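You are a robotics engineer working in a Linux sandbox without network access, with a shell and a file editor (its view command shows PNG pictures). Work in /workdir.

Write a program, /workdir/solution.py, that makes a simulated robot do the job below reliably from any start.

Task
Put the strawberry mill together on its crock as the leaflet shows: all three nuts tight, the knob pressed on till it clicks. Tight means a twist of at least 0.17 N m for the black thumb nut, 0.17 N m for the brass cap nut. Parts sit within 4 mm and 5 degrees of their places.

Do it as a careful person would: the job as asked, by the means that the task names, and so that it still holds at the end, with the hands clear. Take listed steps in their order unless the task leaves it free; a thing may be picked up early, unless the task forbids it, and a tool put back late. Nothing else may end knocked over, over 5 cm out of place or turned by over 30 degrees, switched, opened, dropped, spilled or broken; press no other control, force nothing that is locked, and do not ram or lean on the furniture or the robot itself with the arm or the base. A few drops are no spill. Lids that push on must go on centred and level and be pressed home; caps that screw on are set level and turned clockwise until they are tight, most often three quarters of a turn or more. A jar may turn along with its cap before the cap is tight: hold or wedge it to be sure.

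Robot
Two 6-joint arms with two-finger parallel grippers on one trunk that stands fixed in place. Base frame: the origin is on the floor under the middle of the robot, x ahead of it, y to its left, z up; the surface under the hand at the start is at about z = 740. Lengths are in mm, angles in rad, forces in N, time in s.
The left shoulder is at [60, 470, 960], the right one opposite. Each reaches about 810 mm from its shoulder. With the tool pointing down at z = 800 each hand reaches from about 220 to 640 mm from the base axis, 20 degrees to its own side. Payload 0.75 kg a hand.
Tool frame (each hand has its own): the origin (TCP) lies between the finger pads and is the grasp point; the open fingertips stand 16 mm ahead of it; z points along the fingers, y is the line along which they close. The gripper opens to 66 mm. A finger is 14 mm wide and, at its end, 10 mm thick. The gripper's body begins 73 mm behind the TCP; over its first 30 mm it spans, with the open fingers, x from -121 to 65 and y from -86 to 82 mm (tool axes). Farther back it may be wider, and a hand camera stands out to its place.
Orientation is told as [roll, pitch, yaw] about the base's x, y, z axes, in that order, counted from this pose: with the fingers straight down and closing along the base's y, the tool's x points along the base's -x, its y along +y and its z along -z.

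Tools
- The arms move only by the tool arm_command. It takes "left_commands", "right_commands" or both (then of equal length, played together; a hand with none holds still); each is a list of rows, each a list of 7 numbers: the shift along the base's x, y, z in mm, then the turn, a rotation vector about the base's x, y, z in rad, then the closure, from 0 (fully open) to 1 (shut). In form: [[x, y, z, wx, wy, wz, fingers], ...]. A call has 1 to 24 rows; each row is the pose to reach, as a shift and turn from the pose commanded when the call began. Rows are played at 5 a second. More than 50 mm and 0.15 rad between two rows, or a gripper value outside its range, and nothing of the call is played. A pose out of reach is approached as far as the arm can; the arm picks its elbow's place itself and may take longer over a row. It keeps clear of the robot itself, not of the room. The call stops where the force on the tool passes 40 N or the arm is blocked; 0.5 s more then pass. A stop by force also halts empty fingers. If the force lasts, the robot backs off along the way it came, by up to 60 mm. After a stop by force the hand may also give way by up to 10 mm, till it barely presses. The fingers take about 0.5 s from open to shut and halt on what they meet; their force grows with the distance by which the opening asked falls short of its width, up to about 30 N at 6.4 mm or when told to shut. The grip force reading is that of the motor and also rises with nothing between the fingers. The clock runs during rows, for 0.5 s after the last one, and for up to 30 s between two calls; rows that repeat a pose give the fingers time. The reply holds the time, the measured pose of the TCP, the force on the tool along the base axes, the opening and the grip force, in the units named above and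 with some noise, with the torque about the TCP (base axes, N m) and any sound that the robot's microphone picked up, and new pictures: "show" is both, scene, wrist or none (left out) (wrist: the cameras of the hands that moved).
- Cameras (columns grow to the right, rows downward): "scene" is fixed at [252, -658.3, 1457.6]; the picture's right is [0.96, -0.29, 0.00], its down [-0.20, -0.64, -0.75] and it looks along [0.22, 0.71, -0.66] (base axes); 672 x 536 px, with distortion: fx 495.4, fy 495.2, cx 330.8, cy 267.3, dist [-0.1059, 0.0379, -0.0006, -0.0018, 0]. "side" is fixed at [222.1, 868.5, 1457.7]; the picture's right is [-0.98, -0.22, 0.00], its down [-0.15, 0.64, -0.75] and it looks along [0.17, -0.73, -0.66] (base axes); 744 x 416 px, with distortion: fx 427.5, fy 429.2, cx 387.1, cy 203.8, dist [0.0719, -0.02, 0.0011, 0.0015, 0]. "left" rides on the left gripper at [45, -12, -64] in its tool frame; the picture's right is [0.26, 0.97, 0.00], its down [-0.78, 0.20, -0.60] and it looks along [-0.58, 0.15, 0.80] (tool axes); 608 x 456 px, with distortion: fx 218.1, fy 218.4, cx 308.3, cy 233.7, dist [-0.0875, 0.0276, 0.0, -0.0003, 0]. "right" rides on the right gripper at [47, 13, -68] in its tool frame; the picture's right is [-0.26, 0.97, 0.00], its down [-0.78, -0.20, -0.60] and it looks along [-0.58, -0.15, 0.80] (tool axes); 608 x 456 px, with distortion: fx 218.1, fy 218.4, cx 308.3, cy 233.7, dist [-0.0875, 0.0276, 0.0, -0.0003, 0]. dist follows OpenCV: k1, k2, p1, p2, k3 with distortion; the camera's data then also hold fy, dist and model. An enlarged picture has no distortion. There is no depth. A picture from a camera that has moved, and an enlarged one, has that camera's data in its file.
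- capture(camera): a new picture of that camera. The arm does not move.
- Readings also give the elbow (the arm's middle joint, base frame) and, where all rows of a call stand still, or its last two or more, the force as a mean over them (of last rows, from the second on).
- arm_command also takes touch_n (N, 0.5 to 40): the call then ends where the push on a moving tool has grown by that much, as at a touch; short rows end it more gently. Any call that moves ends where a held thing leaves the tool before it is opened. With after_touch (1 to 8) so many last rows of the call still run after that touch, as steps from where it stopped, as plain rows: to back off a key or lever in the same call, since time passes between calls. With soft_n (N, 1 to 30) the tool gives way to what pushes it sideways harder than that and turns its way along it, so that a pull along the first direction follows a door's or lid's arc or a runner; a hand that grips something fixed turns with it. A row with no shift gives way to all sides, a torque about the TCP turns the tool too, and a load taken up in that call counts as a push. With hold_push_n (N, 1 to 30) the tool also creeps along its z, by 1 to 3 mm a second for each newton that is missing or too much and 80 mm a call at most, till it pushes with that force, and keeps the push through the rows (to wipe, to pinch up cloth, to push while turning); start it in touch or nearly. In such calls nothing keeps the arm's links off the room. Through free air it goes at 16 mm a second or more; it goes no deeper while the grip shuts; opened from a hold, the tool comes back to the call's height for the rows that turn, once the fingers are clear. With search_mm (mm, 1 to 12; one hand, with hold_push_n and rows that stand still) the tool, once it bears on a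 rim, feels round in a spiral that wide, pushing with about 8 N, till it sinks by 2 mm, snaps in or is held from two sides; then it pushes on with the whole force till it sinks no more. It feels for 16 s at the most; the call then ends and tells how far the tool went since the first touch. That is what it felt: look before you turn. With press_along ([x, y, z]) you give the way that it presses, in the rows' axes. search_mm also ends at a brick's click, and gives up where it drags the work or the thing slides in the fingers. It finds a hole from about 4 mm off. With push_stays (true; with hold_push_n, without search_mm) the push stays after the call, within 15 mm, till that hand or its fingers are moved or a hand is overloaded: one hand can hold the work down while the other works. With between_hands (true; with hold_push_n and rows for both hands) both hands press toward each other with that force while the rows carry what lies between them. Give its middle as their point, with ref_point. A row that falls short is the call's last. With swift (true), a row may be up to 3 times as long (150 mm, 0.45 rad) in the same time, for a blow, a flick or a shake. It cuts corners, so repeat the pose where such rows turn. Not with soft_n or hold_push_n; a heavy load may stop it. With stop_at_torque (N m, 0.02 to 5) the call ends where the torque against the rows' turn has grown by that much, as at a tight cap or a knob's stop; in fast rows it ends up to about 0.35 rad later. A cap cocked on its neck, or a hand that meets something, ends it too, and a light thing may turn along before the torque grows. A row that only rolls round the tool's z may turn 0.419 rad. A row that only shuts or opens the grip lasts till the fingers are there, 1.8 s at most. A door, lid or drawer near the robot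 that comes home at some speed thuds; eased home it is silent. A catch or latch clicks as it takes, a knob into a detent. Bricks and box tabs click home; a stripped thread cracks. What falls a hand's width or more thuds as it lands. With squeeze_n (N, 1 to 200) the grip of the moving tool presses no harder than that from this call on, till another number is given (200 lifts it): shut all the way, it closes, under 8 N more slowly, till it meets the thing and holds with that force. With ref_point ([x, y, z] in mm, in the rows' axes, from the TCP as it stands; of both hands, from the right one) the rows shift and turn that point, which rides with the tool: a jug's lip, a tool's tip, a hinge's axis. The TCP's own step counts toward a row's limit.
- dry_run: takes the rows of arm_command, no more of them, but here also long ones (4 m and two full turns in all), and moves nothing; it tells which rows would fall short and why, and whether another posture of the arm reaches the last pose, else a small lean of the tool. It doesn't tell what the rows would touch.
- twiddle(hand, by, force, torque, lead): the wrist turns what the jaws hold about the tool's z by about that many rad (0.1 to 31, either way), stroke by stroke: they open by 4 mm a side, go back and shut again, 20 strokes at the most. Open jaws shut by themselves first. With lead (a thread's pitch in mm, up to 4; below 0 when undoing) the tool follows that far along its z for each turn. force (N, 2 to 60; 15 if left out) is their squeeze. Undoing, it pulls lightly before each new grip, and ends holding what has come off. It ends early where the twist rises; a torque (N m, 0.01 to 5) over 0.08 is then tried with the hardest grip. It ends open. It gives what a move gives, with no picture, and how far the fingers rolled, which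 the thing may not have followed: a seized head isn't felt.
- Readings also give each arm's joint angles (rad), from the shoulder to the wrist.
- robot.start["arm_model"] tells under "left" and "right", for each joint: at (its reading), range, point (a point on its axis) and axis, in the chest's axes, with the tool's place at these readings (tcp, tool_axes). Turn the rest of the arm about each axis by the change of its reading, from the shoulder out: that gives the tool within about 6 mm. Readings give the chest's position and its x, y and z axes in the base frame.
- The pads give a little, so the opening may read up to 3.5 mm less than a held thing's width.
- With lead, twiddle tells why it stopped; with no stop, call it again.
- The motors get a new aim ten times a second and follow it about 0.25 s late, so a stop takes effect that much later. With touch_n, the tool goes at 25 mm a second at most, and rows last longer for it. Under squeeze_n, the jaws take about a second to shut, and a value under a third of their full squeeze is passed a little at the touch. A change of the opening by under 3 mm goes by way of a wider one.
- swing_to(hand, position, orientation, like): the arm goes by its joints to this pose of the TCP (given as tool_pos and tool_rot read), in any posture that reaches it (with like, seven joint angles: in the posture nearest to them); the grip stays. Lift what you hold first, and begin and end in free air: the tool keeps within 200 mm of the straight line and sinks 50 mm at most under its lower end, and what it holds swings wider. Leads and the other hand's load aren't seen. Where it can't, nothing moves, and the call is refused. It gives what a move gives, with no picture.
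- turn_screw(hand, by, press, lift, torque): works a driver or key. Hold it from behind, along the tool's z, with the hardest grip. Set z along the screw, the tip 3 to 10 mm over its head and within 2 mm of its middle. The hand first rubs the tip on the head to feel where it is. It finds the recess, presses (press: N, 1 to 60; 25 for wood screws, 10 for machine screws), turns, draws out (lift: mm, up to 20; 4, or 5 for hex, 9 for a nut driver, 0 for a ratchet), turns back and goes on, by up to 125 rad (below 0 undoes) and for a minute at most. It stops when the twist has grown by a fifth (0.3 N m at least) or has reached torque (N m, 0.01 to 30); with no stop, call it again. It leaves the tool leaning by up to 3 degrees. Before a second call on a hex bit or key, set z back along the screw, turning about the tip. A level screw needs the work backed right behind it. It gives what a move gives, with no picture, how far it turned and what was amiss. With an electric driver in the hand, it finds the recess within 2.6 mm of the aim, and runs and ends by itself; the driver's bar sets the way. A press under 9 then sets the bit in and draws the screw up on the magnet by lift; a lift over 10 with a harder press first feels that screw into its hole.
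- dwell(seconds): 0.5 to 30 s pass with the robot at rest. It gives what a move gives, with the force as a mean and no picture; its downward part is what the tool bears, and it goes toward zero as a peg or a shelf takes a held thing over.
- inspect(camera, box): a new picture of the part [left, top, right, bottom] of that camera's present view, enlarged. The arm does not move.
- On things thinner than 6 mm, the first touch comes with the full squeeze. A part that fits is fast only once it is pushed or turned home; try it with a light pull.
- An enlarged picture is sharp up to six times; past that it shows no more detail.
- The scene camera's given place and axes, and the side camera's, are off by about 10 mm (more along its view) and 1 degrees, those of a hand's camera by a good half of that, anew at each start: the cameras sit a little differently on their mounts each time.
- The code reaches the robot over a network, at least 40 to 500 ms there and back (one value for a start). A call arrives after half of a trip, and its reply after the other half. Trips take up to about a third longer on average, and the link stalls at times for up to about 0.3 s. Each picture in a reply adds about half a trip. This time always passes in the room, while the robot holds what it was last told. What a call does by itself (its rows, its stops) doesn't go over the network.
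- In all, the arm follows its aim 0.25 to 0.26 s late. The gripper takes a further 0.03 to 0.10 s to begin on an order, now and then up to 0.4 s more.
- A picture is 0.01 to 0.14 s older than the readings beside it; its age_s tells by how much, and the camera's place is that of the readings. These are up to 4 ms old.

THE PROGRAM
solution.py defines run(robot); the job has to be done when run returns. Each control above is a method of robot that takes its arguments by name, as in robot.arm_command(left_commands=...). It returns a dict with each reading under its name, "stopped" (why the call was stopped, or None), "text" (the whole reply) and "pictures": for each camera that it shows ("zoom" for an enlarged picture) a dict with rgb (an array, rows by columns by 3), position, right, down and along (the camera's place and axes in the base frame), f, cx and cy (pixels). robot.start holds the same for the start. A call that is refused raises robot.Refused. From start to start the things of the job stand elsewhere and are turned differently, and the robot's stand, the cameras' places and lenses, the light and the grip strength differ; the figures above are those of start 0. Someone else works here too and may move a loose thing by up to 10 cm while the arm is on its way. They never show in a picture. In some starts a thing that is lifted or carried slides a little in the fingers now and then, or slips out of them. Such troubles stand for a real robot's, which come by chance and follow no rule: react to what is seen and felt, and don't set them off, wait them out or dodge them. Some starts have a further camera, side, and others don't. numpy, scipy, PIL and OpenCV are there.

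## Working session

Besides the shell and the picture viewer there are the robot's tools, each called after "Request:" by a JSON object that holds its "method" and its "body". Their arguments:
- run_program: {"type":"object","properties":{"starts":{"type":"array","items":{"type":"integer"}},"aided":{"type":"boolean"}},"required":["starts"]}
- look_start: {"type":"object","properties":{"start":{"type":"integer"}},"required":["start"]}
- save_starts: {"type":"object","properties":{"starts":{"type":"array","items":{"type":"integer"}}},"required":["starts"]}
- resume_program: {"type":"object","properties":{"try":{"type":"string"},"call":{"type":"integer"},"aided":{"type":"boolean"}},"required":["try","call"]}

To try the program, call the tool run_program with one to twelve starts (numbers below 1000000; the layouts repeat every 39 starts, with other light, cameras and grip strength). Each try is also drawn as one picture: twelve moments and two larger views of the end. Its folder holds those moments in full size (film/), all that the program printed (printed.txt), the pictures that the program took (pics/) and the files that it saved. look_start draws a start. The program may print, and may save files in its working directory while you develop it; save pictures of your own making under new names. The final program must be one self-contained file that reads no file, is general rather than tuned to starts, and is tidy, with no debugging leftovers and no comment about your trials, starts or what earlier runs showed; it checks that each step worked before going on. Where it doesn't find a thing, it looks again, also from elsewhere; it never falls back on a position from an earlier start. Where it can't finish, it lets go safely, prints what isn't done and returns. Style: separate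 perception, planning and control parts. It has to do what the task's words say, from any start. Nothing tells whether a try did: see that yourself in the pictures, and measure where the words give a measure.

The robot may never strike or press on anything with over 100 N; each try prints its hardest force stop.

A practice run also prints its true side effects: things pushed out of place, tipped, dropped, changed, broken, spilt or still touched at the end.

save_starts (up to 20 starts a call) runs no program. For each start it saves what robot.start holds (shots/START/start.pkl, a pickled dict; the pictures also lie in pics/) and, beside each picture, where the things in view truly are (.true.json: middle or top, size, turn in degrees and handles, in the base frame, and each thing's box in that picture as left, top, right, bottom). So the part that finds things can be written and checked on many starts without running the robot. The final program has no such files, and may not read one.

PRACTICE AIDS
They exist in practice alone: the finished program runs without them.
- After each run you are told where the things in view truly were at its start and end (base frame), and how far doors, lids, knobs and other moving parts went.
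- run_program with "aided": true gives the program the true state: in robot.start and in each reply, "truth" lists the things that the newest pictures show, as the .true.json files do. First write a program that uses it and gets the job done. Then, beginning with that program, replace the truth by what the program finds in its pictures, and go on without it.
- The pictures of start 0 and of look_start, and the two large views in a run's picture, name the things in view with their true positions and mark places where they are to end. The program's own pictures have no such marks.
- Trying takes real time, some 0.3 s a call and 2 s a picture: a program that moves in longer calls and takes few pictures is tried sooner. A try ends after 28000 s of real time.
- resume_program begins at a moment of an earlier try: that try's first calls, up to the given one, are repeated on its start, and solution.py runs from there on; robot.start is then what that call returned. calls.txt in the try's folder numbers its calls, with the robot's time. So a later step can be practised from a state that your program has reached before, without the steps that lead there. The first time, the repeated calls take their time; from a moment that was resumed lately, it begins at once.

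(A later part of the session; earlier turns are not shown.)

```bash
cd /workdir; cat src/60_skills.py src/70_scout.py
```

```text
# =============================================================================
# Skills: moving, looking and holding
# =============================================================================

GOOD_FIT, POOR_FIT = 0.45, 0.28


def levelled(name, frame):
    """The pose of a part with a slight tilt taken out, about the same middle."""
    if tilt_of(frame) > (5 if name in ('crank', 'bar', 'hopper') else 8) * DEG:
        return frame
    return turned_about(frame, carry(frame, SHAPES[name].middle), turn_between(frame[:3, 2], UP))


class Workshop:
    """The two arms in their world, and the skills that all steps share."""

    def __init__(self, robot):
        self.link = Link(robot)
        self.arms = [Arm(self.link, side) for side in ('left', 'right')]
        self.world = World()
        self.planner = Planner(self.world, self.arms)
        self.mill = ['crock']   # the parts that have been put together
        self.missing = {}       # parts that are not where they were, with the last place at which they were seen

    def other(self, arm):
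        return self.arms[arm is self.arms[0]]

    def travel(self, arm, goal):
        if arm.shoulder[1] * (goal[1, 3] - arm.shoulder[1] / 2) < 0:
            self.park(self.other(arm))
        waypoints = self.planner.route(arm, goal)
        if waypoints is None:
            raise Setback('there is no free way for the hand')
        for joints in waypoints:
            if not arm.follow([joints]):
                raise Setback('the hand met something on its way')

    def park(self, arm):
        outward = 0.1 * np.sign(arm.shoulder[1])
        rest = pose(arm.shoulder + 260 * heading(outward) + 50 * UP, pointing(outward, 0.1))
        if arm.joints[4] < 0:
            joints = arm.calibration.joints_for(rest)
            arm.follow([joints * (1, 1, 1, 0, 0, 0) - (0, 0, 0, 0, 0.4, 0)])
            arm.swing(joints)
        if norm(arm.tool[:3, 3] - rest[:3, 3]) > 40:
            self.travel(arm, rest)

    def sight(self, arm, bodies, doubt, blockers=(), picture=None):
        """Take a close picture of some bodies and find them in it."""
        if picture is None:
            points = np.vstack([carry(b.frame, b.shape.edges[::5, :3]) for b in bodies])
            if doubt.yaw > 1 and bodies[0].shape.period:
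                middle = bodies[0].middle if doubt.pivot is None else doubt.pivot
                points = np.vstack([(points - middle) @ about_z(k) + middle for k in range(6)])
            picture = arm.photograph(np.vstack([points + way for way in np.vstack([np.eye(3), -np.eye(3)]) * doubt.shift]))
        fit = locate(picture, bodies, fingers_at(arm.tool, arm.gap) + list(blockers), doubt)
        fit.picture = picture
        return fit

    def in_view(self, arm, *without):
        """What may hide something from an arm's camera, apart from its fingers."""
        held = [Body(SHAPES[arm.held], arm.load)] if arm.held else []
        return held + [self.world.things[name] for name in self.mill if name not in without and name in self.world.things]

    def lose(self, name):
        self.missing[name] = self.world.frame(name)[:3, 3]
        raise Setback(f'the {name} is not where it was')

    def mill_in_view(self, arm):
        """The mill's large parts, which tell its pose, and what may hide them."""
        names = [name for name in self.mill if name in ('hopper', 'bar')] or ['crock']
        return [self.world.things[name] for name in names], self.in_view(arm, *names)

    def look_at_mill(self, arm, doubt):
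        """Bring the mill's pose up to date, from aside if a held part is in the way."""
        if arm.held:
            bodies, blockers = self.mill_in_view(arm)
            arm.glide(self.planner.vantage(arm, bodies, blockers[1:]), step=20)
        bodies, blockers = self.mill_in_view(arm)
        fit = self.sight(arm, bodies, doubt, blockers)
        if fit.score < POOR_FIT + 0.05:
            fit = max(fit, self.sight(arm, bodies, Doubt(25, 8, 1.5 * DEG, 12 * DEG), blockers), key=lambda f: f.score)
        if fit.score < POOR_FIT:
            self.lose('crock')
        self.world.move(self.mill, fit.move)

    def glance_at_mill(self, arm):
        """Correct the mill's place by what little of it shows from here."""
        bodies, blockers = self.mill_in_view(arm)
        fit = self.sight(arm, bodies, Doubt(3, 2, 0.7 * DEG, 0.1 * DEG), blockers)
        if fit.score > POOR_FIT + 0.05 and fit.count > 100:
            self.world.move(self.mill, fit.move)

    def close_in(self, name, grasp, station):
        """Bring the open fingers round a part, steering by pictures."""
        arm = station.arm
        self.park(self.other(arm))
        arm.set_gap(station.opening)
        self.travel(arm, station.above)
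        for doubt, back in ((Doubt(14, 7, 3 * DEG, 6 * DEG), 14), (Doubt(4, 3, 1.5 * DEG, 2 * DEG), 0)):
            if name == 'crock':
                self.look_at_mill(arm, doubt)
            else:
                fit = self.sight(arm, [self.world.things[name]], doubt, self.in_view(arm))
                if fit.score < (GOOD_FIT - 0.07 if back else POOR_FIT):
                    self.lose(name)
                self.world.put(name, levelled(name, fit.move @ self.world.frame(name)))
            goal = self.world.frame(name) @ grasp.tool @ pose((0, 0, -back))
            arm.settle(goal, within=1.5 if back else 0.8, height=3 if back else 1.0)
            log('at', back, (difference(arm.tool, goal, goal[:3, 3]) * SIX).round(1))  #dev
        arm.set_gap(0)
        log('shut', arm.gap, grasp.width)  #dev
        if not -4.5 < arm.gap - grasp.width < 3:
            arm.set_gap(station.opening)
            arm.glide(station.above, step=15)
            self.lose(name)

    def pick(self, transfer):
        arm, name = transfer.arm, transfer.name
        self.close_in(name, transfer.grasp, transfer.pick)
        arm.held, arm.grip = name, inverse(arm.tool) @ self.world.things.pop(name).frame
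        arm.glide(shifted(arm.tool, 25 * UP), step=15)
        self.check_grip(arm, Doubt(4, 3, 5 * DEG, 5 * DEG))

    def check_grip(self, arm, doubt):
        """See how the held part sits in the fingers."""
        tool, held = arm.tool, Body(SHAPES[arm.held], arm.load)
        fit = self.sight(arm, [held], doubt)
        if fit.score < 0.4:
            fit = max(fit, self.sight(arm, [held], Doubt(15, 10, 20 * DEG, 8 * DEG)), key=lambda f: f.score)
        if fit.score < POOR_FIT or arm.gap < 2:
            raise Setback(f'the {arm.held} is not in the fingers')
        arm.grip = inverse(arm.tool) @ fit.move @ tool @ arm.grip
        log('grip', arm.gap, arm.grip[:3, 3], (arm.load[:2, 2] / DEG).round(1))  #dev

    def height(self, arm, seat):
        """How far the held part is above its seat."""
        return float((inverse(seat) @ arm.load)[2, 3])

    def hover(self, arm, seat, height, within):
        arm.settle(seat @ pose((0, 0, height)) @ inverse(arm.grip), arm.grip[:3, 3], within)
        log('hover', err(arm, seat))  #dev

    def lower(self, arm, seat, force=3.0, step=5.0, depth=6.0):
        """Lower the held part towards its seat till it rests on something; give its height."""
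        pressing = False
        while True:
            before = self.height(arm, seat)
            goal = seat @ pose((0, 0, before - (1.5 if pressing else step))) @ inverse(arm.grip)
            arm.glide(goal, step=8, free=False, force=-force * UP if pressing else None)
            height = self.height(arm, seat)
            log('down', pressing, err(arm, seat), arm.reading('contact_force').round())  #dev
            if (pressing and before - height < 0.7) or height < -depth:
                return height
            pressing = before - height < step / 2

    def set_down(self, arm, goal, opening):
        self.travel(arm, shifted(goal, SET_DOWN_RISE * UP) @ inverse(arm.grip))
        self.check_grip(arm, Doubt(4, 3, 5 * DEG, 5 * DEG))
        arm.glide(shifted(goal, 5 * UP) @ inverse(arm.grip), step=12)
        self.lower(arm, goal, 1.5)
        self.release(arm, opening, levelled(arm.held, arm.load))

    def release(self, arm, opening, frame):
        arm.ease()
        self.world.put(arm.held, frame)
        arm.held = None
        arm.set_gap(opening)
        arm.glide(shifted(arm.tool, 12 * UP) @ pose((0, 0, -20)), step=15)

    def shift(self, transfer):
        """Move a part to another place on the table."""
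        log('shift', transfer.name, transfer.arm.side, transfer.cost, transfer.goal[:3, 3])  #dev
        self.pick(transfer)
        self.set_down(transfer.arm, transfer.goal, transfer.place.opening)

    def drag(self, plan):
        """Drag the crock, with what is on it, by one of its ears."""
        arm = plan.arm
        self.close_in('crock', plan.grasp, plan.pick)
        start, hold = self.world.frame('crock'), arm.tool
        way = difference(start, plan.goal, start[:3, 3]) * (1, 1, 0, 0, 0, 1)
        count = int(max(norm(way[:2]) / 20, abs(way[5]) / 0.1)) + 1
        for share in [*np.linspace(0, 1, count + 1)[1:], 1, 1]:
            joints = arm.calibration.joints_for(move_about(start[:3, 3], share * way) @ hold, arm.joints)
            if joints is None or not arm.send([joints - arm.joints], free=False, step=10) or arm.gap < 35:
                break
            log('drag', share, (difference(arm.tool, move_about(start[:3, 3], share * way) @ hold, arm.tool[:3, 3]) * SIX).round(1), arm.gap)  #dev
        arm.ease()
        end = arm.tool @ inverse(hold) @ start
        self.world.move(self.mill, standing(*end[:2, 3], start[2, 3], yaw_of(end)) @ inverse(start))
        arm.set_gap(FULL_GAP)
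        arm.glide(arm.tool @ pose((0, 0, -50)), step=20)
        self.look_at_mill(arm, Doubt(25, 5, 1.5 * DEG, 20 * DEG))


# =============================================================================
# Finding things
# =============================================================================

# Where a hand stops to survey the table: reach from its shoulder, turn towards the middle and lean, in degrees.
SURVEYS = (((300, 0, -10), (530, 15, 0), (530, 42, 0), (400, 45, -10), (300, 22, -10)),
           ((260, -20, -20), (500, -8, 10), (570, 25, 20), (560, 52, 20), (430, 62, -5), (380, 30, -15)))
# The things that the arms are calibrated on: their heights, and views as distance, lean, sway and roll.
CROCK_VIEWS = ((150, 10, 0, 0), (110, 25, 0, 70))
TRAY_VIEWS = ((190, 0, 0, 0), (150, 30, 0, 0), (130, 15, 15, 80), (130, 15, -15, -80), (120, 15, 0, 150))
LANDMARKS = dict(crock=(TABLE, CROCK_VIEWS), hopper=(TABLE + TRAY_FLOOR, TRAY_VIEWS), bar=(TABLE + 16, TRAY_VIEWS))


class Scout(Workshop):
    """Calibrates the arms and keeps the world's picture true."""

    def __init__(self, robot):
        super().__init__(robot)
        self.pictures = []      # the latest survey
        self.calibrated = False

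    def survey(self, stations):
        self.pictures = []
        for arm in self.arms:
            self.park(self.other(arm))
            arm.set_gap(FULL_GAP)
            for reach, inward, lean in stations:
                way = -np.sign(arm.shoulder[1]) * inward * DEG
                station = pose((*(arm.shoulder + reach * heading(way))[:2], TABLE + 270), pointing(way, lean * DEG))
                if self.planner.route(arm, station):
                    self.travel(arm, station)
                    self.pictures.append(arm.photograph())

    def top_view(self, pictures):
        for picture in pictures:
            arm = self.arms[picture.side == 'right']
            picture.frame, picture.free = arm.calibration.tool(picture.joints) @ arm.calibration.mount, arm.clear_view
        return TopView(pictures)

    def usable(self, arm):
        """The survey's pictures that suit an arm: till both are calibrated, only its own."""
        return [p for p in self.pictures if self.calibrated or p.side == arm.side]

    def map_fixtures(self, pictures):
        view = self.top_view(pictures)
        self.world.table = view.table()
        if self.calibrated or 'leaflet' not in self.world.things:
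            self.world.put('leaflet', view.leaflet(self.world.others('leaflet')))
        for name, frame in view.trays().items() if self.calibrated else ():
            self.world.put(name, frame)

    def view_from(self, arm, point, distance, lean=0, sway=0, roll=0):
        """Move a hand to where its camera sees a point; False if it can't."""
        tool = self.planner.viewpoint(arm, point, distance, lean * DEG, sway * DEG, roll * DEG)
        if tool is None or self.planner.route(arm, tool) is None:
            return False
        self.travel(arm, tool)
        return True

    def examine(self, arm, name, place):
        """Look closely at a place for a part.  If it is there, note its pose and give the fit."""
        world, shape = self.world, SHAPES[name]
        names = [n for n in self.mill if n in world.things] if name == 'crock' else []
        rest = dict(crock=0, bar=8, crank=6).get(name, 0)
        height = world.support(place) + rest if self.calibrated else LANDMARKS[name][0]
        guess = pose((*(place - shape.middle)[:2], height))
        if not self.view_from(arm, carry(guess, shape.middle), 170 if name in LANDMARKS else 130, 10 * (name == 'crock')):
            return None
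        doubt = Doubt(20, 10, dict(crank=40, bar=8, hopper=8).get(name, 3) * DEG, np.pi)
        if name in LANDMARKS:
            doubt = Doubt(35, 10, doubt.tilt, np.pi) if self.calibrated else Doubt(50, 20, 7 * DEG, np.pi)
        bodies = [Body(shape, guess)]
        if len(names) > 1:
            move = guess @ inverse(world.frame('crock'))
            bodies = [world.things[n].moved(move) for n in names if n in ('hopper', 'sieve', 'bar')]
        fit = self.sight(arm, bodies, doubt, [] if names else self.in_view(arm))
        fit.frame = fit.move @ guess
        taken = [b for n, b in world.things.items() if n not in (name, *names) and n in LOOKS or n == 'second nut' != name]
        if fit.score < GOOD_FIT - 0.08 * (name in LANDMARKS) or any(norm(b.middle - carry(fit.frame, shape.middle)) < 18 for b in taken):
            return None
        frame = levelled(name, fit.frame)
        if names:
            old = world.frame('crock')
            yaw = yaw_of(old) + wrap(yaw_of(frame) - yaw_of(old), np.pi)
            world.move(names, standing(*frame[:2, 3], TABLE, yaw) @ inverse(old))
        else:
            world.put(name, frame)
        return fit

    def searches(self, name, arm):
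        """Sets of pictures to search for a part, each with the number of places worth a closer look."""
        near = self.missing.get(name)
        if near is None:
            yield self.usable(arm), 1 if self.calibrated else 3
            near = self.missing.get(name)
        if near is not None:
            arm, pictures = arm or self.planner.nearest(near), []
            arm.set_gap(FULL_GAP)
            for along in (-70, 50):
                point = np.array([*near[:2], TABLE + 60 * (name == 'crock')]) + along * heading(bearing(near - arm.shoulder))
                if self.view_from(arm, point, 220):
                    pictures.append(arm.photograph())
            yield pictures, 2
        for stations in SURVEYS[::-1]:
            self.survey(stations)
            yield self.usable(arm), 4

    def find(self, name, arm=None, rounds=4):
        """Search for a part: on the map, round its last place, then in new surveys.  Give the fit, or None."""
        world = self.world
        skipped = self.mill if name == 'crock' else [name]
        if name != 'crock':
            world.things.pop(name, None)
        look, lift = ('hopper', 60) if name == 'crock' and len(self.mill) > 1 else (name, 0)
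        for pictures, count in itertools.islice(self.searches(name, arm), rounds):
            known = [body for other, body in world.things.items() if other not in skipped and 'tray' not in other]
            for place in self.top_view(pictures).candidates(look, known, world.table, lift)[:count] if pictures else ():
                fit = self.examine(arm or self.planner.nearest(place), name, place)
                if fit:
                    self.missing.pop(name, None)
                    return fit
                self.missing.setdefault(name, place)
        return None

    def calibrate(self):
        """Learn the arms' errors from views of the crock and of the large part on each arm's tray."""
        sightings, labels = [], {}
        for arm, own in zip(self.arms, ('hopper', 'bar')):
            pictures = self.usable(arm)
            arm.clear_view = cv2.dilate(finger_mask(pictures), np.ones((15, 15), np.uint8)) == 0
            if not find_mount(arm.calibration, pictures, arm.gap):
                print(f'The {arm.side} camera does not show its fingers clearly.')
            self.map_fixtures(pictures)
            for name in ('crock', own):
                height, views = LANDMARKS[name]
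                for distance, lean, sway, roll in views:
                    roll *= np.sign(arm.shoulder[1]) if name == 'crock' else 1
                    fit = None
                    if name in labels:
                        if not self.view_from(arm, self.world.things[name].middle, distance, lean, sway, roll):
                            continue
                        known = sum(s.calibration is arm.calibration for s in sightings) > 3
                        doubt = Doubt(20, 10, 3 * DEG, 4 * DEG) if known else Doubt(45, 20, 7 * DEG, 9 * DEG)
                        fit = self.sight(arm, [self.world.things[name]], doubt)
                        fit.frame = fit.move @ self.world.frame(name)
                        if fit.score < GOOD_FIT - 0.1:
                            self.missing[name], fit = self.world.frame(name)[:3, 3], None
                    if fit is None:
                        fit = self.find(name, arm)
                        if fit is None:
                            raise Setback(f'the {name} is not to be found')
                        if name not in labels or norm(fit.frame[:2, 3] - places[labels[name]][:2, 3]) > 50:
                            labels[name] = (name, len(sightings))
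                    sightings.append(Sighting(arm.calibration, labels[name], height, fit.frame, fit))
                    places = adjust(sightings)
                    for seen, label in labels.items():
                        self.world.put(seen, places[label])
            self.park(arm)
        self.calibrated = True
        log('misfits', [round(s.misfit) for s in sightings], labels)  #dev

    def explore(self, names):
        """Calibrate the arms and find the fixtures and the parts."""
        self.survey(SURVEYS[0])
        self.calibrate()
        self.map_fixtures(self.pictures)
        for name in names:
            self.find(name, rounds=3)
```

```bash
cd /workdir; cat src/40_plan.py
```

```text
# =============================================================================
# Planning
# =============================================================================

TRAY_FLOOR = 4.0
TIP = 16.0              # how far the fingertips stand ahead of the TCP
FULL_GAP = 66.0
SET_DOWN_RISE = 25.0
HOVER = 45.0            # how far from a grasp the hand stops to look
CROCK_RADIUS = 69.0
UPRIGHT_REACH = 552.0   # how far from its shoulder an upright hand can work on the mill
UPRIGHT = ('nut', 'second nut', 'cap', 'knob')      # the parts that only an upright hand can put on


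class World:
    """Where everything stands."""

    def __init__(self):
        self.things = {}    # name -> Body; a held part is not among them
        self.table = None   # the edges of the table top, as line equations

    def put(self, name, frame):
        self.things[name] = Body(SHAPES[name], frame)

    def frame(self, name):
        return self.things[name].frame

    def others(self, *names):
        return [body for name, body in self.things.items() if name not in names]

    def support(self, point):
        """The height of the table or the tray under a point."""
        trays = [body for name, body in self.things.items() if 'tray' in name]
        return TABLE + TRAY_FLOOR * any(np.all(np.abs(carry(inverse(t.frame), point)[:2]) < (160, 120)) for t in trays)

    def floor_plan(self, *without):
        """What stands up from the table or a tray, seen from above, as a search tree."""
        points = np.vstack([carry(b.frame, b.shape.cloud(5.0)) for b in self.others(*without)])
        return cKDTree(points[points[:, 2] > TABLE + TRAY_FLOOR + 4, :2])

    def move(self, names, move):
        for name in names:
            self.things[name] = self.things[name].moved(move)

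    def clearance(self, cloud, without=(), most=20.0):
        """The least room left around some points, each with a radius."""
        points, radii = cloud[:, :3], cloud[:, 3]
        low, high, least = points.min(0), points.max(0), min(most, np.min(points[:, 2] - radii) - TABLE)
        for body in self.others(*without):
            tree = body.shape.surface()
            centre = carry(body.frame, (tree.mins + tree.maxes) / 2)
            if norm(centre - np.clip(centre, low, high)) < norm(tree.maxes - tree.mins) / 2 + most + radii.max():
                least = min(least, np.min(body.distances(points, most + radii.max()) - radii))
        return least


def box_cloud(low, high, spacing):
    axes = [np.linspace(a, b, int((b - a) / spacing) + 2) for a, b in zip(low, high)]
    points = np.stack(np.meshgrid(*axes), -1).reshape(-1, 3)
    return points[np.any((points == low) | (points == high), axis=1)]


def with_radius(points, radius):
    return np.c_[points, np.broadcast_to(radius, len(points))]


def finger_cloud(shape):
    fine, coarse = shape.cloud(2.5), shape.cloud(6.0)
    return np.vstack([with_radius(fine[fine[:, 2] > -8], 0.4), with_radius(coarse[coarse[:, 2] <= -8], 2.0)])


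FINGER_CLOUDS = {side: finger_cloud(shape) for side, shape in FINGERS.items()}
PALM_CLOUD = with_radius(np.vstack([box_cloud((-26, -86, -105), (26, 86, -73), 10),
                                    box_cloud((-121, -25, -115), (-26, 25, -73), 10),
                                    box_cloud((26, -32, -105), (65, 32, -66), 10),
                                    box_cloud((-32, -32, -230), (32, 32, -105), 16)]), 5.0)


def placed(frame, cloud):
    return np.c_[carry(frame, cloud[:, :3]), cloud[:, 3]]


def hand_cloud(gap):
    return np.vstack([PALM_CLOUD] + [cloud + (0, side * gap / 2, 0, 0) for side, cloud in FINGER_CLOUDS.items()])


def forearm_cloud(arm, joints):
    elbow, _, wrist = arm.chain.forward(joints)[2][2:5]
    return with_radius(wrist + np.outer(np.arange(0, 200, 25), unit(elbow - wrist)), 38.0)


def part_cloud(name):
    shape = SHAPES[name]
    return with_radius(shape.cloud(max(3.0, 5 * shape.spacing)), 0.0)


def pointing(yaw, lean, sway=0.0):
    """The tool's axes when it leans out along a compass direction, its camera on the inner side."""
    return about_z(yaw) @ turn([sway, -lean, 0]) @ FINGERS_DOWN


class Grasp:
    """A way to hold a part: the tool's pose in the part's frame, and the part's width there."""

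    def __init__(self, centre, yaw, lean, width, bite, cost=0.0, pad=2.5):
        axes = pointing(yaw, lean)
        lift = bite * (np.cos(lean) - 1) + 5 * abs(np.sin(lean))
        self.tool = pose(np.array(centre) + max(lift, 0) * UP - axes @ (pad, 0, TIP - bite), axes)
        self.width, self.lean, self.cost = width, lean, cost + 2.0 * lean ** 2


def grasps_of(name, upright=False):
    """The ways to hold a part that stands as it does in the mill."""
    around, both = np.arange(24) * 15 * DEG, (0, np.pi)
    leans = [0.0] if upright else np.array([0, 12, 24, 35, 43, 50]) * DEG
    either = np.array([0, 12, 24, 35, 45, -12, -24]) * DEG
    if name == 'crock':
        return [Grasp((k * 91, 0, 102), yaw, lean, 43.8, 9) for k in (1, -1) for yaw in both for lean in either]
    if name == 'hopper':
        return [Grasp((k * STUD_X, 0, 54.4), yaw + np.pi / 2, lean, 5.8, 5)
                for k in (1, -1) for yaw in both for lean in either]
    if name == 'bar':
        return [Grasp((0, 0, 3), yaw, lean, 26, bite, 0.1 / bite) for yaw in both for lean in either for bite in (6, 2)]
    if name == 'crank':
        return ([Grasp((26, 0, 4.5), yaw, lean, 20.2, 3) for yaw in both for lean in either]
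                + [Grasp((CRANK_ARM, 0, 17), yaw, lean, 8, 6, 2.5, 0) for yaw in around for lean in leans])
    height, width, bite = dict(sieve=(12, 11, 7), paddle=(42, 12, 10), nut=(9.5, 25, 4), cap=(11, 23, 5),
                               knob=(22, 22, 10))[name.split()[-1]]
    return [Grasp((0, 0, height), yaw, lean, width, bite, pad=2.5 * np.sin(lean)) for yaw in around for lean in leans]


CRANK_HOLD = Grasp((53, 0, 5.8), np.pi, 80 * DEG, 18.6, 6)


def strain(arm, joints):
    """How awkward a posture is."""
    wrist = carry(arm.chain.forward(joints)[0], (0, 0, -WRIST_TO_TCP))
    return (max(0.0, norm(wrist - arm.shoulder) - 540) ** 2 / 4000 + 0.5 * joints[3] ** 2
            + 0.05 * joints[5] ** 2 + 3 * max(0.0, 0.7 - abs(joints[4])) ** 2 + 12 * max(0.0, joints[1] - 1.1))


class Station:
    """A pose at which an arm can open or shut its fingers on a part."""

    def __init__(self, arm, tool, above, opening, cost):
        self.arm, self.tool, self.above, self.opening, self.cost = arm, tool, above, opening, cost


class Transfer:
    """A part's way in one hand from where it is to a goal."""

    def __init__(self, name, grasp, pick, place, goal):
        self.name, self.grasp, self.pick, self.place, self.goal = name, grasp, pick, place, goal
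        self.arm, self.cost = pick.arm, grasp.cost + pick.cost + place.cost


def within_reach(arm, tool):
    return norm(tool[:3, 3] - WRIST_TO_TCP * tool[:3, 2] - arm.shoulder) < ARM_STRETCH + 10


class Planner:
    """Chooses grasps, places and ways through the room."""

    def __init__(self, world, arms):
        self.world, self.arms = world, arms

    def station(self, arm, name, frame, grasp, rise=None, without=()):
        """Check a grasp on a part at frame.  The hand comes along its fingers, or straight down from rise."""
        tool = frame @ grasp.tool
        above = tool @ pose((0, 0, -HOVER)) if rise is None else shifted(tool, rise * UP)
        postures = []
        for stop in (tool, above, shifted(tool, 25 * UP)):
            postures.append(arm.calibration.joints_for(stop))
            if postures[-1] is None:
                return None
        if self.world.clearance(forearm_cloud(arm, postures[0]), [name]) < 5:
            return None
        best, part = None, Body(SHAPES[name], frame)
        for extra in (22, 14, 8, 5):
            opening = min(grasp.width + extra, FULL_GAP)
            cloud = placed(tool, hand_cloud(opening))
            room = np.min(part.distances(cloud[:, :3], 12) - cloud[:, 3])
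            around = self.world.clearance(cloud, [name, *without])
            if min(room, around) < 0.3:
                continue
            beside = self.world.clearance(cloud + (0, 0, 4, 0), [name, *without])
            cost = 0.3 * max(0.0, 4.5 - beside) ** 2 + (4 / extra) ** 2
            if best is None or cost < best.cost:
                best = Station(arm, tool, above, opening, cost)
            if beside > 4.5:
                break
        if best is not None:
            best.cost += max(strain(arm, joints) for joints in postures)
        return best

    def transfer(self, name, start, goals, rise, upright=False, limit=np.inf, arms=None):
        """The best way to bring a part from start to one of the goals in one go, or None."""
        best = None
        for arm in arms or self.arms:
            places = {}
            for grasp in sorted(grasps_of(name, upright), key=lambda g: g.cost):
                if grasp.cost > limit:
                    break
                if not any(within_reach(arm, goal @ grasp.tool) for goal in goals):
                    continue
                pick = self.station(arm, name, start, grasp)
                for goal in goals if pick and grasp.cost + pick.cost < limit else ():
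                    key = np.round(goal @ grasp.tool + 1e-4, 2).tobytes()
                    if key not in places:
                        places[key] = self.station(arm, name, goal, grasp, rise)
                    if places[key] and grasp.cost + pick.cost + places[key].cost < limit:
                        best = Transfer(name, grasp, pick, places[key], goal)
                        limit = best.cost - 0.02
        return best

    def nearest(self, point):
        return min(self.arms, key=lambda arm: norm(point - arm.shoulder))

    def spots(self, name, arms, avoid):
        """Free places for a part, each in all its turns; first those that suit the arms and are far from some points."""
        world, footprint = self.world, part_cloud(name)[::7, :3]
        plan, avoid = world.floor_plan(name), cKDTree(np.array(avoid)[:, :2])
        grid = np.stack(np.meshgrid(np.arange(200, 700, 10), np.arange(-600, 600, 10), TABLE), -1).reshape(-1, 3)
        grid = grid[(inside(world.table, grid) > 35) & (plan.query(grid[:, :2])[0] > 28)]
        away = avoid.query(grid[:, :2])[0] - np.linalg.norm(footprint[:, :2], axis=1).max()
        cost = 1.5 * np.maximum(160 - away, 0) + np.maximum(50 - plan.query(grid[:, :2])[0], 0)
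        for arm, weight in arms:
            distance = np.linalg.norm((grid - arm.shoulder)[:, :2], axis=1)
            cost = cost + weight * np.maximum(distance - 530, 0) + np.maximum(300 - distance, 0) + 0.02 * distance
        found = []
        for point in grid[away > 90][np.argsort(cost[away > 90])]:
            if all(norm(point - other) > 35 for other in found):
                frames = [standing(*point[:2], world.support(point), yaw) for yaw in np.arange(12) * 30 * DEG]
                frames = [f for f in frames if plan.query(carry(f, footprint)[:, :2])[0].min() > 15
                          and inside(world.table, carry(f, footprint)).min() > 15]
                if frames:
                    found.append(point)
                    yield frames

    def relay(self, name, goals, rise, upright, limit=np.inf):
        """The first leg of the best way to bring a part to a goal by way of a free spot, or None."""
        start, best = self.world.frame(name), None
        giver, taker = self.nearest(start[:3, 3]), self.nearest(goals[0][:3, 3])
        spots = self.spots(name, [(giver, 1), (taker, 3 if upright else 1)], [self.world.frame('crock')[:3, 3]])
        for count, frames in enumerate(itertools.islice(spots, 10)):
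            for choice in [[frame] for frame in frames] if name in ('bar', 'crank') else [frames]:
                second = self.transfer(name, choice[0], goals, rise, upright, limit, [taker])
                first = second and self.transfer(name, start, choice, SET_DOWN_RISE, limit=limit - second.cost)
                if first:
                    best, limit = first, first.cost + second.cost - 0.1
            if best and (count > 1 or limit < 1.5):
                break
        return best

    def next_leg(self, name, goals, rise, upright):
        """The transfer that takes a part to one of the goals, or else to a spot from where that is easier."""
        direct = self.transfer(name, self.world.frame(name), goals, rise, upright, 6.0)
        if direct and direct.cost < 2.4:
            return direct
        by_spot = self.relay(name, goals, rise, upright, direct.cost + 0.5 if direct else np.inf)
        return by_spot or direct or self.relay(name, goals, rise, False)

    def aside(self, name, taker, avoid):
        """The best way to move a part away from some points, to where an arm can take it later; or None."""
        start, best = self.world.frame(name), None
        spots = self.spots(name, [(self.nearest(start[:3, 3]), 1), (taker, 2)], avoid)
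        for frames in itertools.islice(spots, 10):
            best = self.transfer(name, start, frames, SET_DOWN_RISE, limit=best.cost - 1 if best else np.inf) or best
            if best and best.cost < 2.4:
                break
        return best

    def resting_place(self, arm, avoid):
        """A pose on the table and a station at which an arm can put down what it holds, or None."""
        grasp = copy.copy(grasps_of(arm.held)[0])
        grasp.tool, grasp.width = inverse(arm.grip), arm.gap + 1
        for frames in itertools.islice(self.spots(arm.held, [(arm, 3)], avoid), 30):
            places = [(frame, self.station(arm, arm.held, frame, grasp, SET_DOWN_RISE)) for frame in frames]
            if any(station for _, station in places):
                return min((place for place in places if place[1]), key=lambda place: place[1].cost)
        return None

    def awkwardness(self, places, yaws, steps):
        """How ill a crock at these places and turns suits the screwing that is still to be done."""
        shoulders = np.array([arm.shoulder[:2] for arm in self.arms])

        def reach(points):
            distance = np.linalg.norm(points[..., None, :] - shoulders, axis=-1).min(-1)
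            return (np.maximum(distance - 490, 0) / 50) ** 2 + 0.5 * np.maximum(distance - UPRIGHT_REACH, 0)

        cost = reach(places) + 0 * yaws
        for name, side in (('nut', 1), ('second nut', -1)):
            if name in steps:
                stud = reach(places + side * STUD_X * np.stack([np.cos(yaws), np.sin(yaws)], -1))
                cost = cost + (stud if name == steps[0] else np.minimum(stud, 4))
        if 'cap' in steps:
            holder = shoulders[np.linalg.norm(places[..., None, :] - shoulders, axis=-1).argmax(-1)] - places
            off_bar = np.abs(wrap(np.arctan2(holder[..., 1], holder[..., 0]) - yaws, np.pi))
            cost = cost + (np.maximum(50 * DEG - off_bar, 0) / (20 * DEG)) ** 2
            cost = cost + (np.maximum(np.abs(np.linalg.norm(holder, axis=-1) - 690) - 80, 0) / 40) ** 2
        return cost

    def workplace(self, steps, mill):
        """The best pose to drag the crock to, with the parts in its way; None if it stands well enough."""
        world, start = self.world, self.world.frame('crock')
        here, yaws = start[:2, 3], yaw_of(start) + np.arange(-9, 9) * 10 * DEG
        small = [name for name in world.things if name in LOOKS or name == 'second nut']
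        small = [name for name in small if name not in mill + ['hopper', 'bar']]
        grid = np.stack(np.meshgrid(np.arange(250, 620, 8.0), np.arange(-300, 300, 8.0)), -1).reshape(-1, 2)
        grid = np.vstack([here, grid[inside(world.table, grid) > 78]])
        ways = here + (grid - here)[:, None] * np.linspace(0, 1, 12)[:, None]
        room = world.floor_plan(*mill, *small).query(ways)[0]
        free = room.min(1) >= min(CROCK_RADIUS + 6, room[0, 0] - 1)
        cost = 0.002 * np.linalg.norm(grid - here, axis=1) + (np.maximum(95 - room[:, -1], 0) / 25) ** 2
        blocking = {}
        for name in small:
            gaps = cKDTree(placed(world.frame(name), part_cloud(name))[:, :2]).query(ways)[0]
            blocking[name] = (gaps.min(1) < min(CROCK_RADIUS + 15, gaps[0, 0] - 1)) | (gaps[:, -1] < min(125, gaps[0, 0] - 1))
            cost += blocking[name] * (0.8 + 2 * (gaps[0, 0] < 110))
            cost += 0.3 * (grid[:, 1] * world.frame(name)[1, 3] < 0) * (name in UPRIGHT)
        cost = cost[:, None] + self.awkwardness(grid[:, None], yaws, steps) + 0.3 * np.abs(yaws - yaw_of(start))
        k, j = np.unravel_index(np.argmin(np.where(free[:, None], cost, np.inf)), cost.shape)
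        log('workplace', grid[k], yaws[j] / DEG, cost[k, j], 'now', cost[0, 9], self.awkwardness(grid[k], yaws[j], steps))  #dev
        if cost[0, 9] < cost[k, j] + 1:
            return None
        return standing(*grid[k], start[2, 3], yaws[j]), [name for name in small if blocking[name][k]]

    def drag(self, goal, mill):
        """The hold that takes the crock farthest on its way to a pose, or None."""
        start = self.world.frame('crock')
        way, best = difference(start, goal, start[:3, 3]), None
        for arm, grasp in itertools.product(self.arms, grasps_of('crock')):
            pick = self.station(arm, 'crock', start, grasp, without=mill)
            for share in (1, 0.8, 0.6, 0.4) if pick else ():
                end = move_about(start[:3, 3], share * way) @ start
                place = self.station(arm, 'crock', end, grasp, without=mill)
                if place and arm.line(end @ grasp.tool, start @ grasp.tool):
                    plan = Transfer('crock', grasp, pick, place, end)
                    plan.cost += 8 * (1 - share) - unit(grasp.tool[:2, 3] @ start[:2, :2].T) @ way[:2] / 200
                    best = plan if best is None or plan.cost < best.cost else best
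                    break
        return best

    def crank_turn(self, arm, axis_frame):
        """The turn of the crank at which an arm can best hold it from the side."""
        shaft, bar = axis_frame[:3, 3], yaw_of(self.world.frame('bar'))
        towards = bearing(arm.shoulder - shaft)

        def cost(yaw):
            stops = [standing(*shaft, yaw) @ CRANK_HOLD.tool @ pose((0, 0, -back)) for back in (0, 100)]
            return (abs(wrap(yaw - towards)) + 4 * max(0.0, 55 * DEG - abs(wrap(yaw - bar, np.pi)))
                    + 10 * any(arm.calibration.joints_for(tool) is None for tool in stops))
        return min(towards + spaced(45 * DEG, 5 * DEG), key=cost)

    def route(self, arm, goal):
        """Joint waypoints to a tool pose: up, across and down, no higher than need be.  None if there are none."""
        cloud = hand_cloud(arm.gap)
        if arm.held:
            cloud = np.vstack([cloud, placed(arm.grip, part_cloud(arm.held))])

        def room(joints):
            return self.world.clearance(np.vstack([placed(arm.calibration.tool(joints), cloud), forearm_cloud(arm, joints)]), most=16)

        def raised(tool, height):
            for inward in (0, 20, 40, 70) if height > 40 else (0,):
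                pull = inward * unit((arm.shoulder - tool[:3, 3]) * (1, 1, 0))
                joints = arm.calibration.joints_for(shifted(tool, height * UP + pull))
                if joints is not None:
                    return joints
            return None

        def passable(a, b, ends):
            span = difference(arm.calibration.tool(a), arm.calibration.tool(b), arm.calibration.tool(a)[:3, 3])
            length = norm(span[:3]) + 150 * np.abs(a - b).max()
            shares = np.linspace(0, 1, int(length / 18) + 2)
            for share in shares[np.argsort(np.abs(shares - 0.5))]:
                allowed = min(14, ends[0] + 0.2 * share * length, ends[1] + 0.2 * (1 - share) * length)
                if room(a + share * (b - a)) < allowed - 1:
                    return False
            return True

        end = arm.calibration.joints_for(goal)
        if end is None:
            return None
        rooms = room(arm.joints), room(end)
        for up, down in sorted(itertools.product((0, 25, 60, 100, 150, 200), repeat=2), key=sum):
            first, last = raised(arm.tool, up) if up else arm.joints, raised(goal, down) if down else end
            if (first is not None and last is not None
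                    and passable(first, last, (14 if up else rooms[0], 14 if down else rooms[1]))
                    and (not up or passable(arm.joints, first, (rooms[0], min(14, rooms[0]))))
                    and (not down or passable(last, end, (min(14, rooms[1]), rooms[1])))):
                return [first] * bool(up) + [last] * bool(down) + [end]
        return None

    def viewpoint(self, arm, point, distance=170.0, lean=10 * DEG, sway=0.0, roll=0.0):
        """A free tool pose from which the camera sees a point beyond the fingertips, or None."""
        for back, extra in itertools.product((0, 40, 80), np.arange(0, 60, 5) * DEG):
            axes = pointing(bearing(point - arm.shoulder), lean + extra, sway) @ about_z(-roll)
            tool = pose(point - axes @ (-10, arm.calibration.mount[1, 3], distance + back), axes)
            if arm.calibration.joints_for(tool) is not None and self.world.clearance(placed(tool, hand_cloud(FULL_GAP))) > 15:
                return tool
        return None

    def vantage(self, arm, bodies, blockers):
        """A tool pose nearby from which the held part leaves the camera a good view of some bodies."""
        cloud = np.vstack([hand_cloud(arm.gap), placed(arm.grip, part_cloud(arm.held))])
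        room, best = min(self.world.clearance(placed(arm.tool, cloud)), 10), (np.inf, arm.tool)
        for aside, count, up in ((0, 1, 0), (35, 8, 10), (65, 8, 30)):
            for way in np.arange(count) * 2 * np.pi / count:
                tool = shifted(arm.tool, aside * heading(way) + up * UP)
                if aside and (not arm.line(tool) or self.world.clearance(placed(tool, cloud)) < room):
                    continue
                held = [Body(SHAPES[arm.held], shifted(tool @ arm.grip, 4 * heading(k * np.pi / 2))) for k in range(4)]
                blur = vagueness(arm.lens_at(tool), bodies, fingers_at(tool, arm.gap) + held + blockers)
                best = min(best, (blur + aside / 300, tool), key=lambda found: found[0])
            if best[0] < 0.9:
                break
        log('vantage', best[0], (best[1] - arm.tool)[:3, 3].round())  #dev
        return best[1]
```

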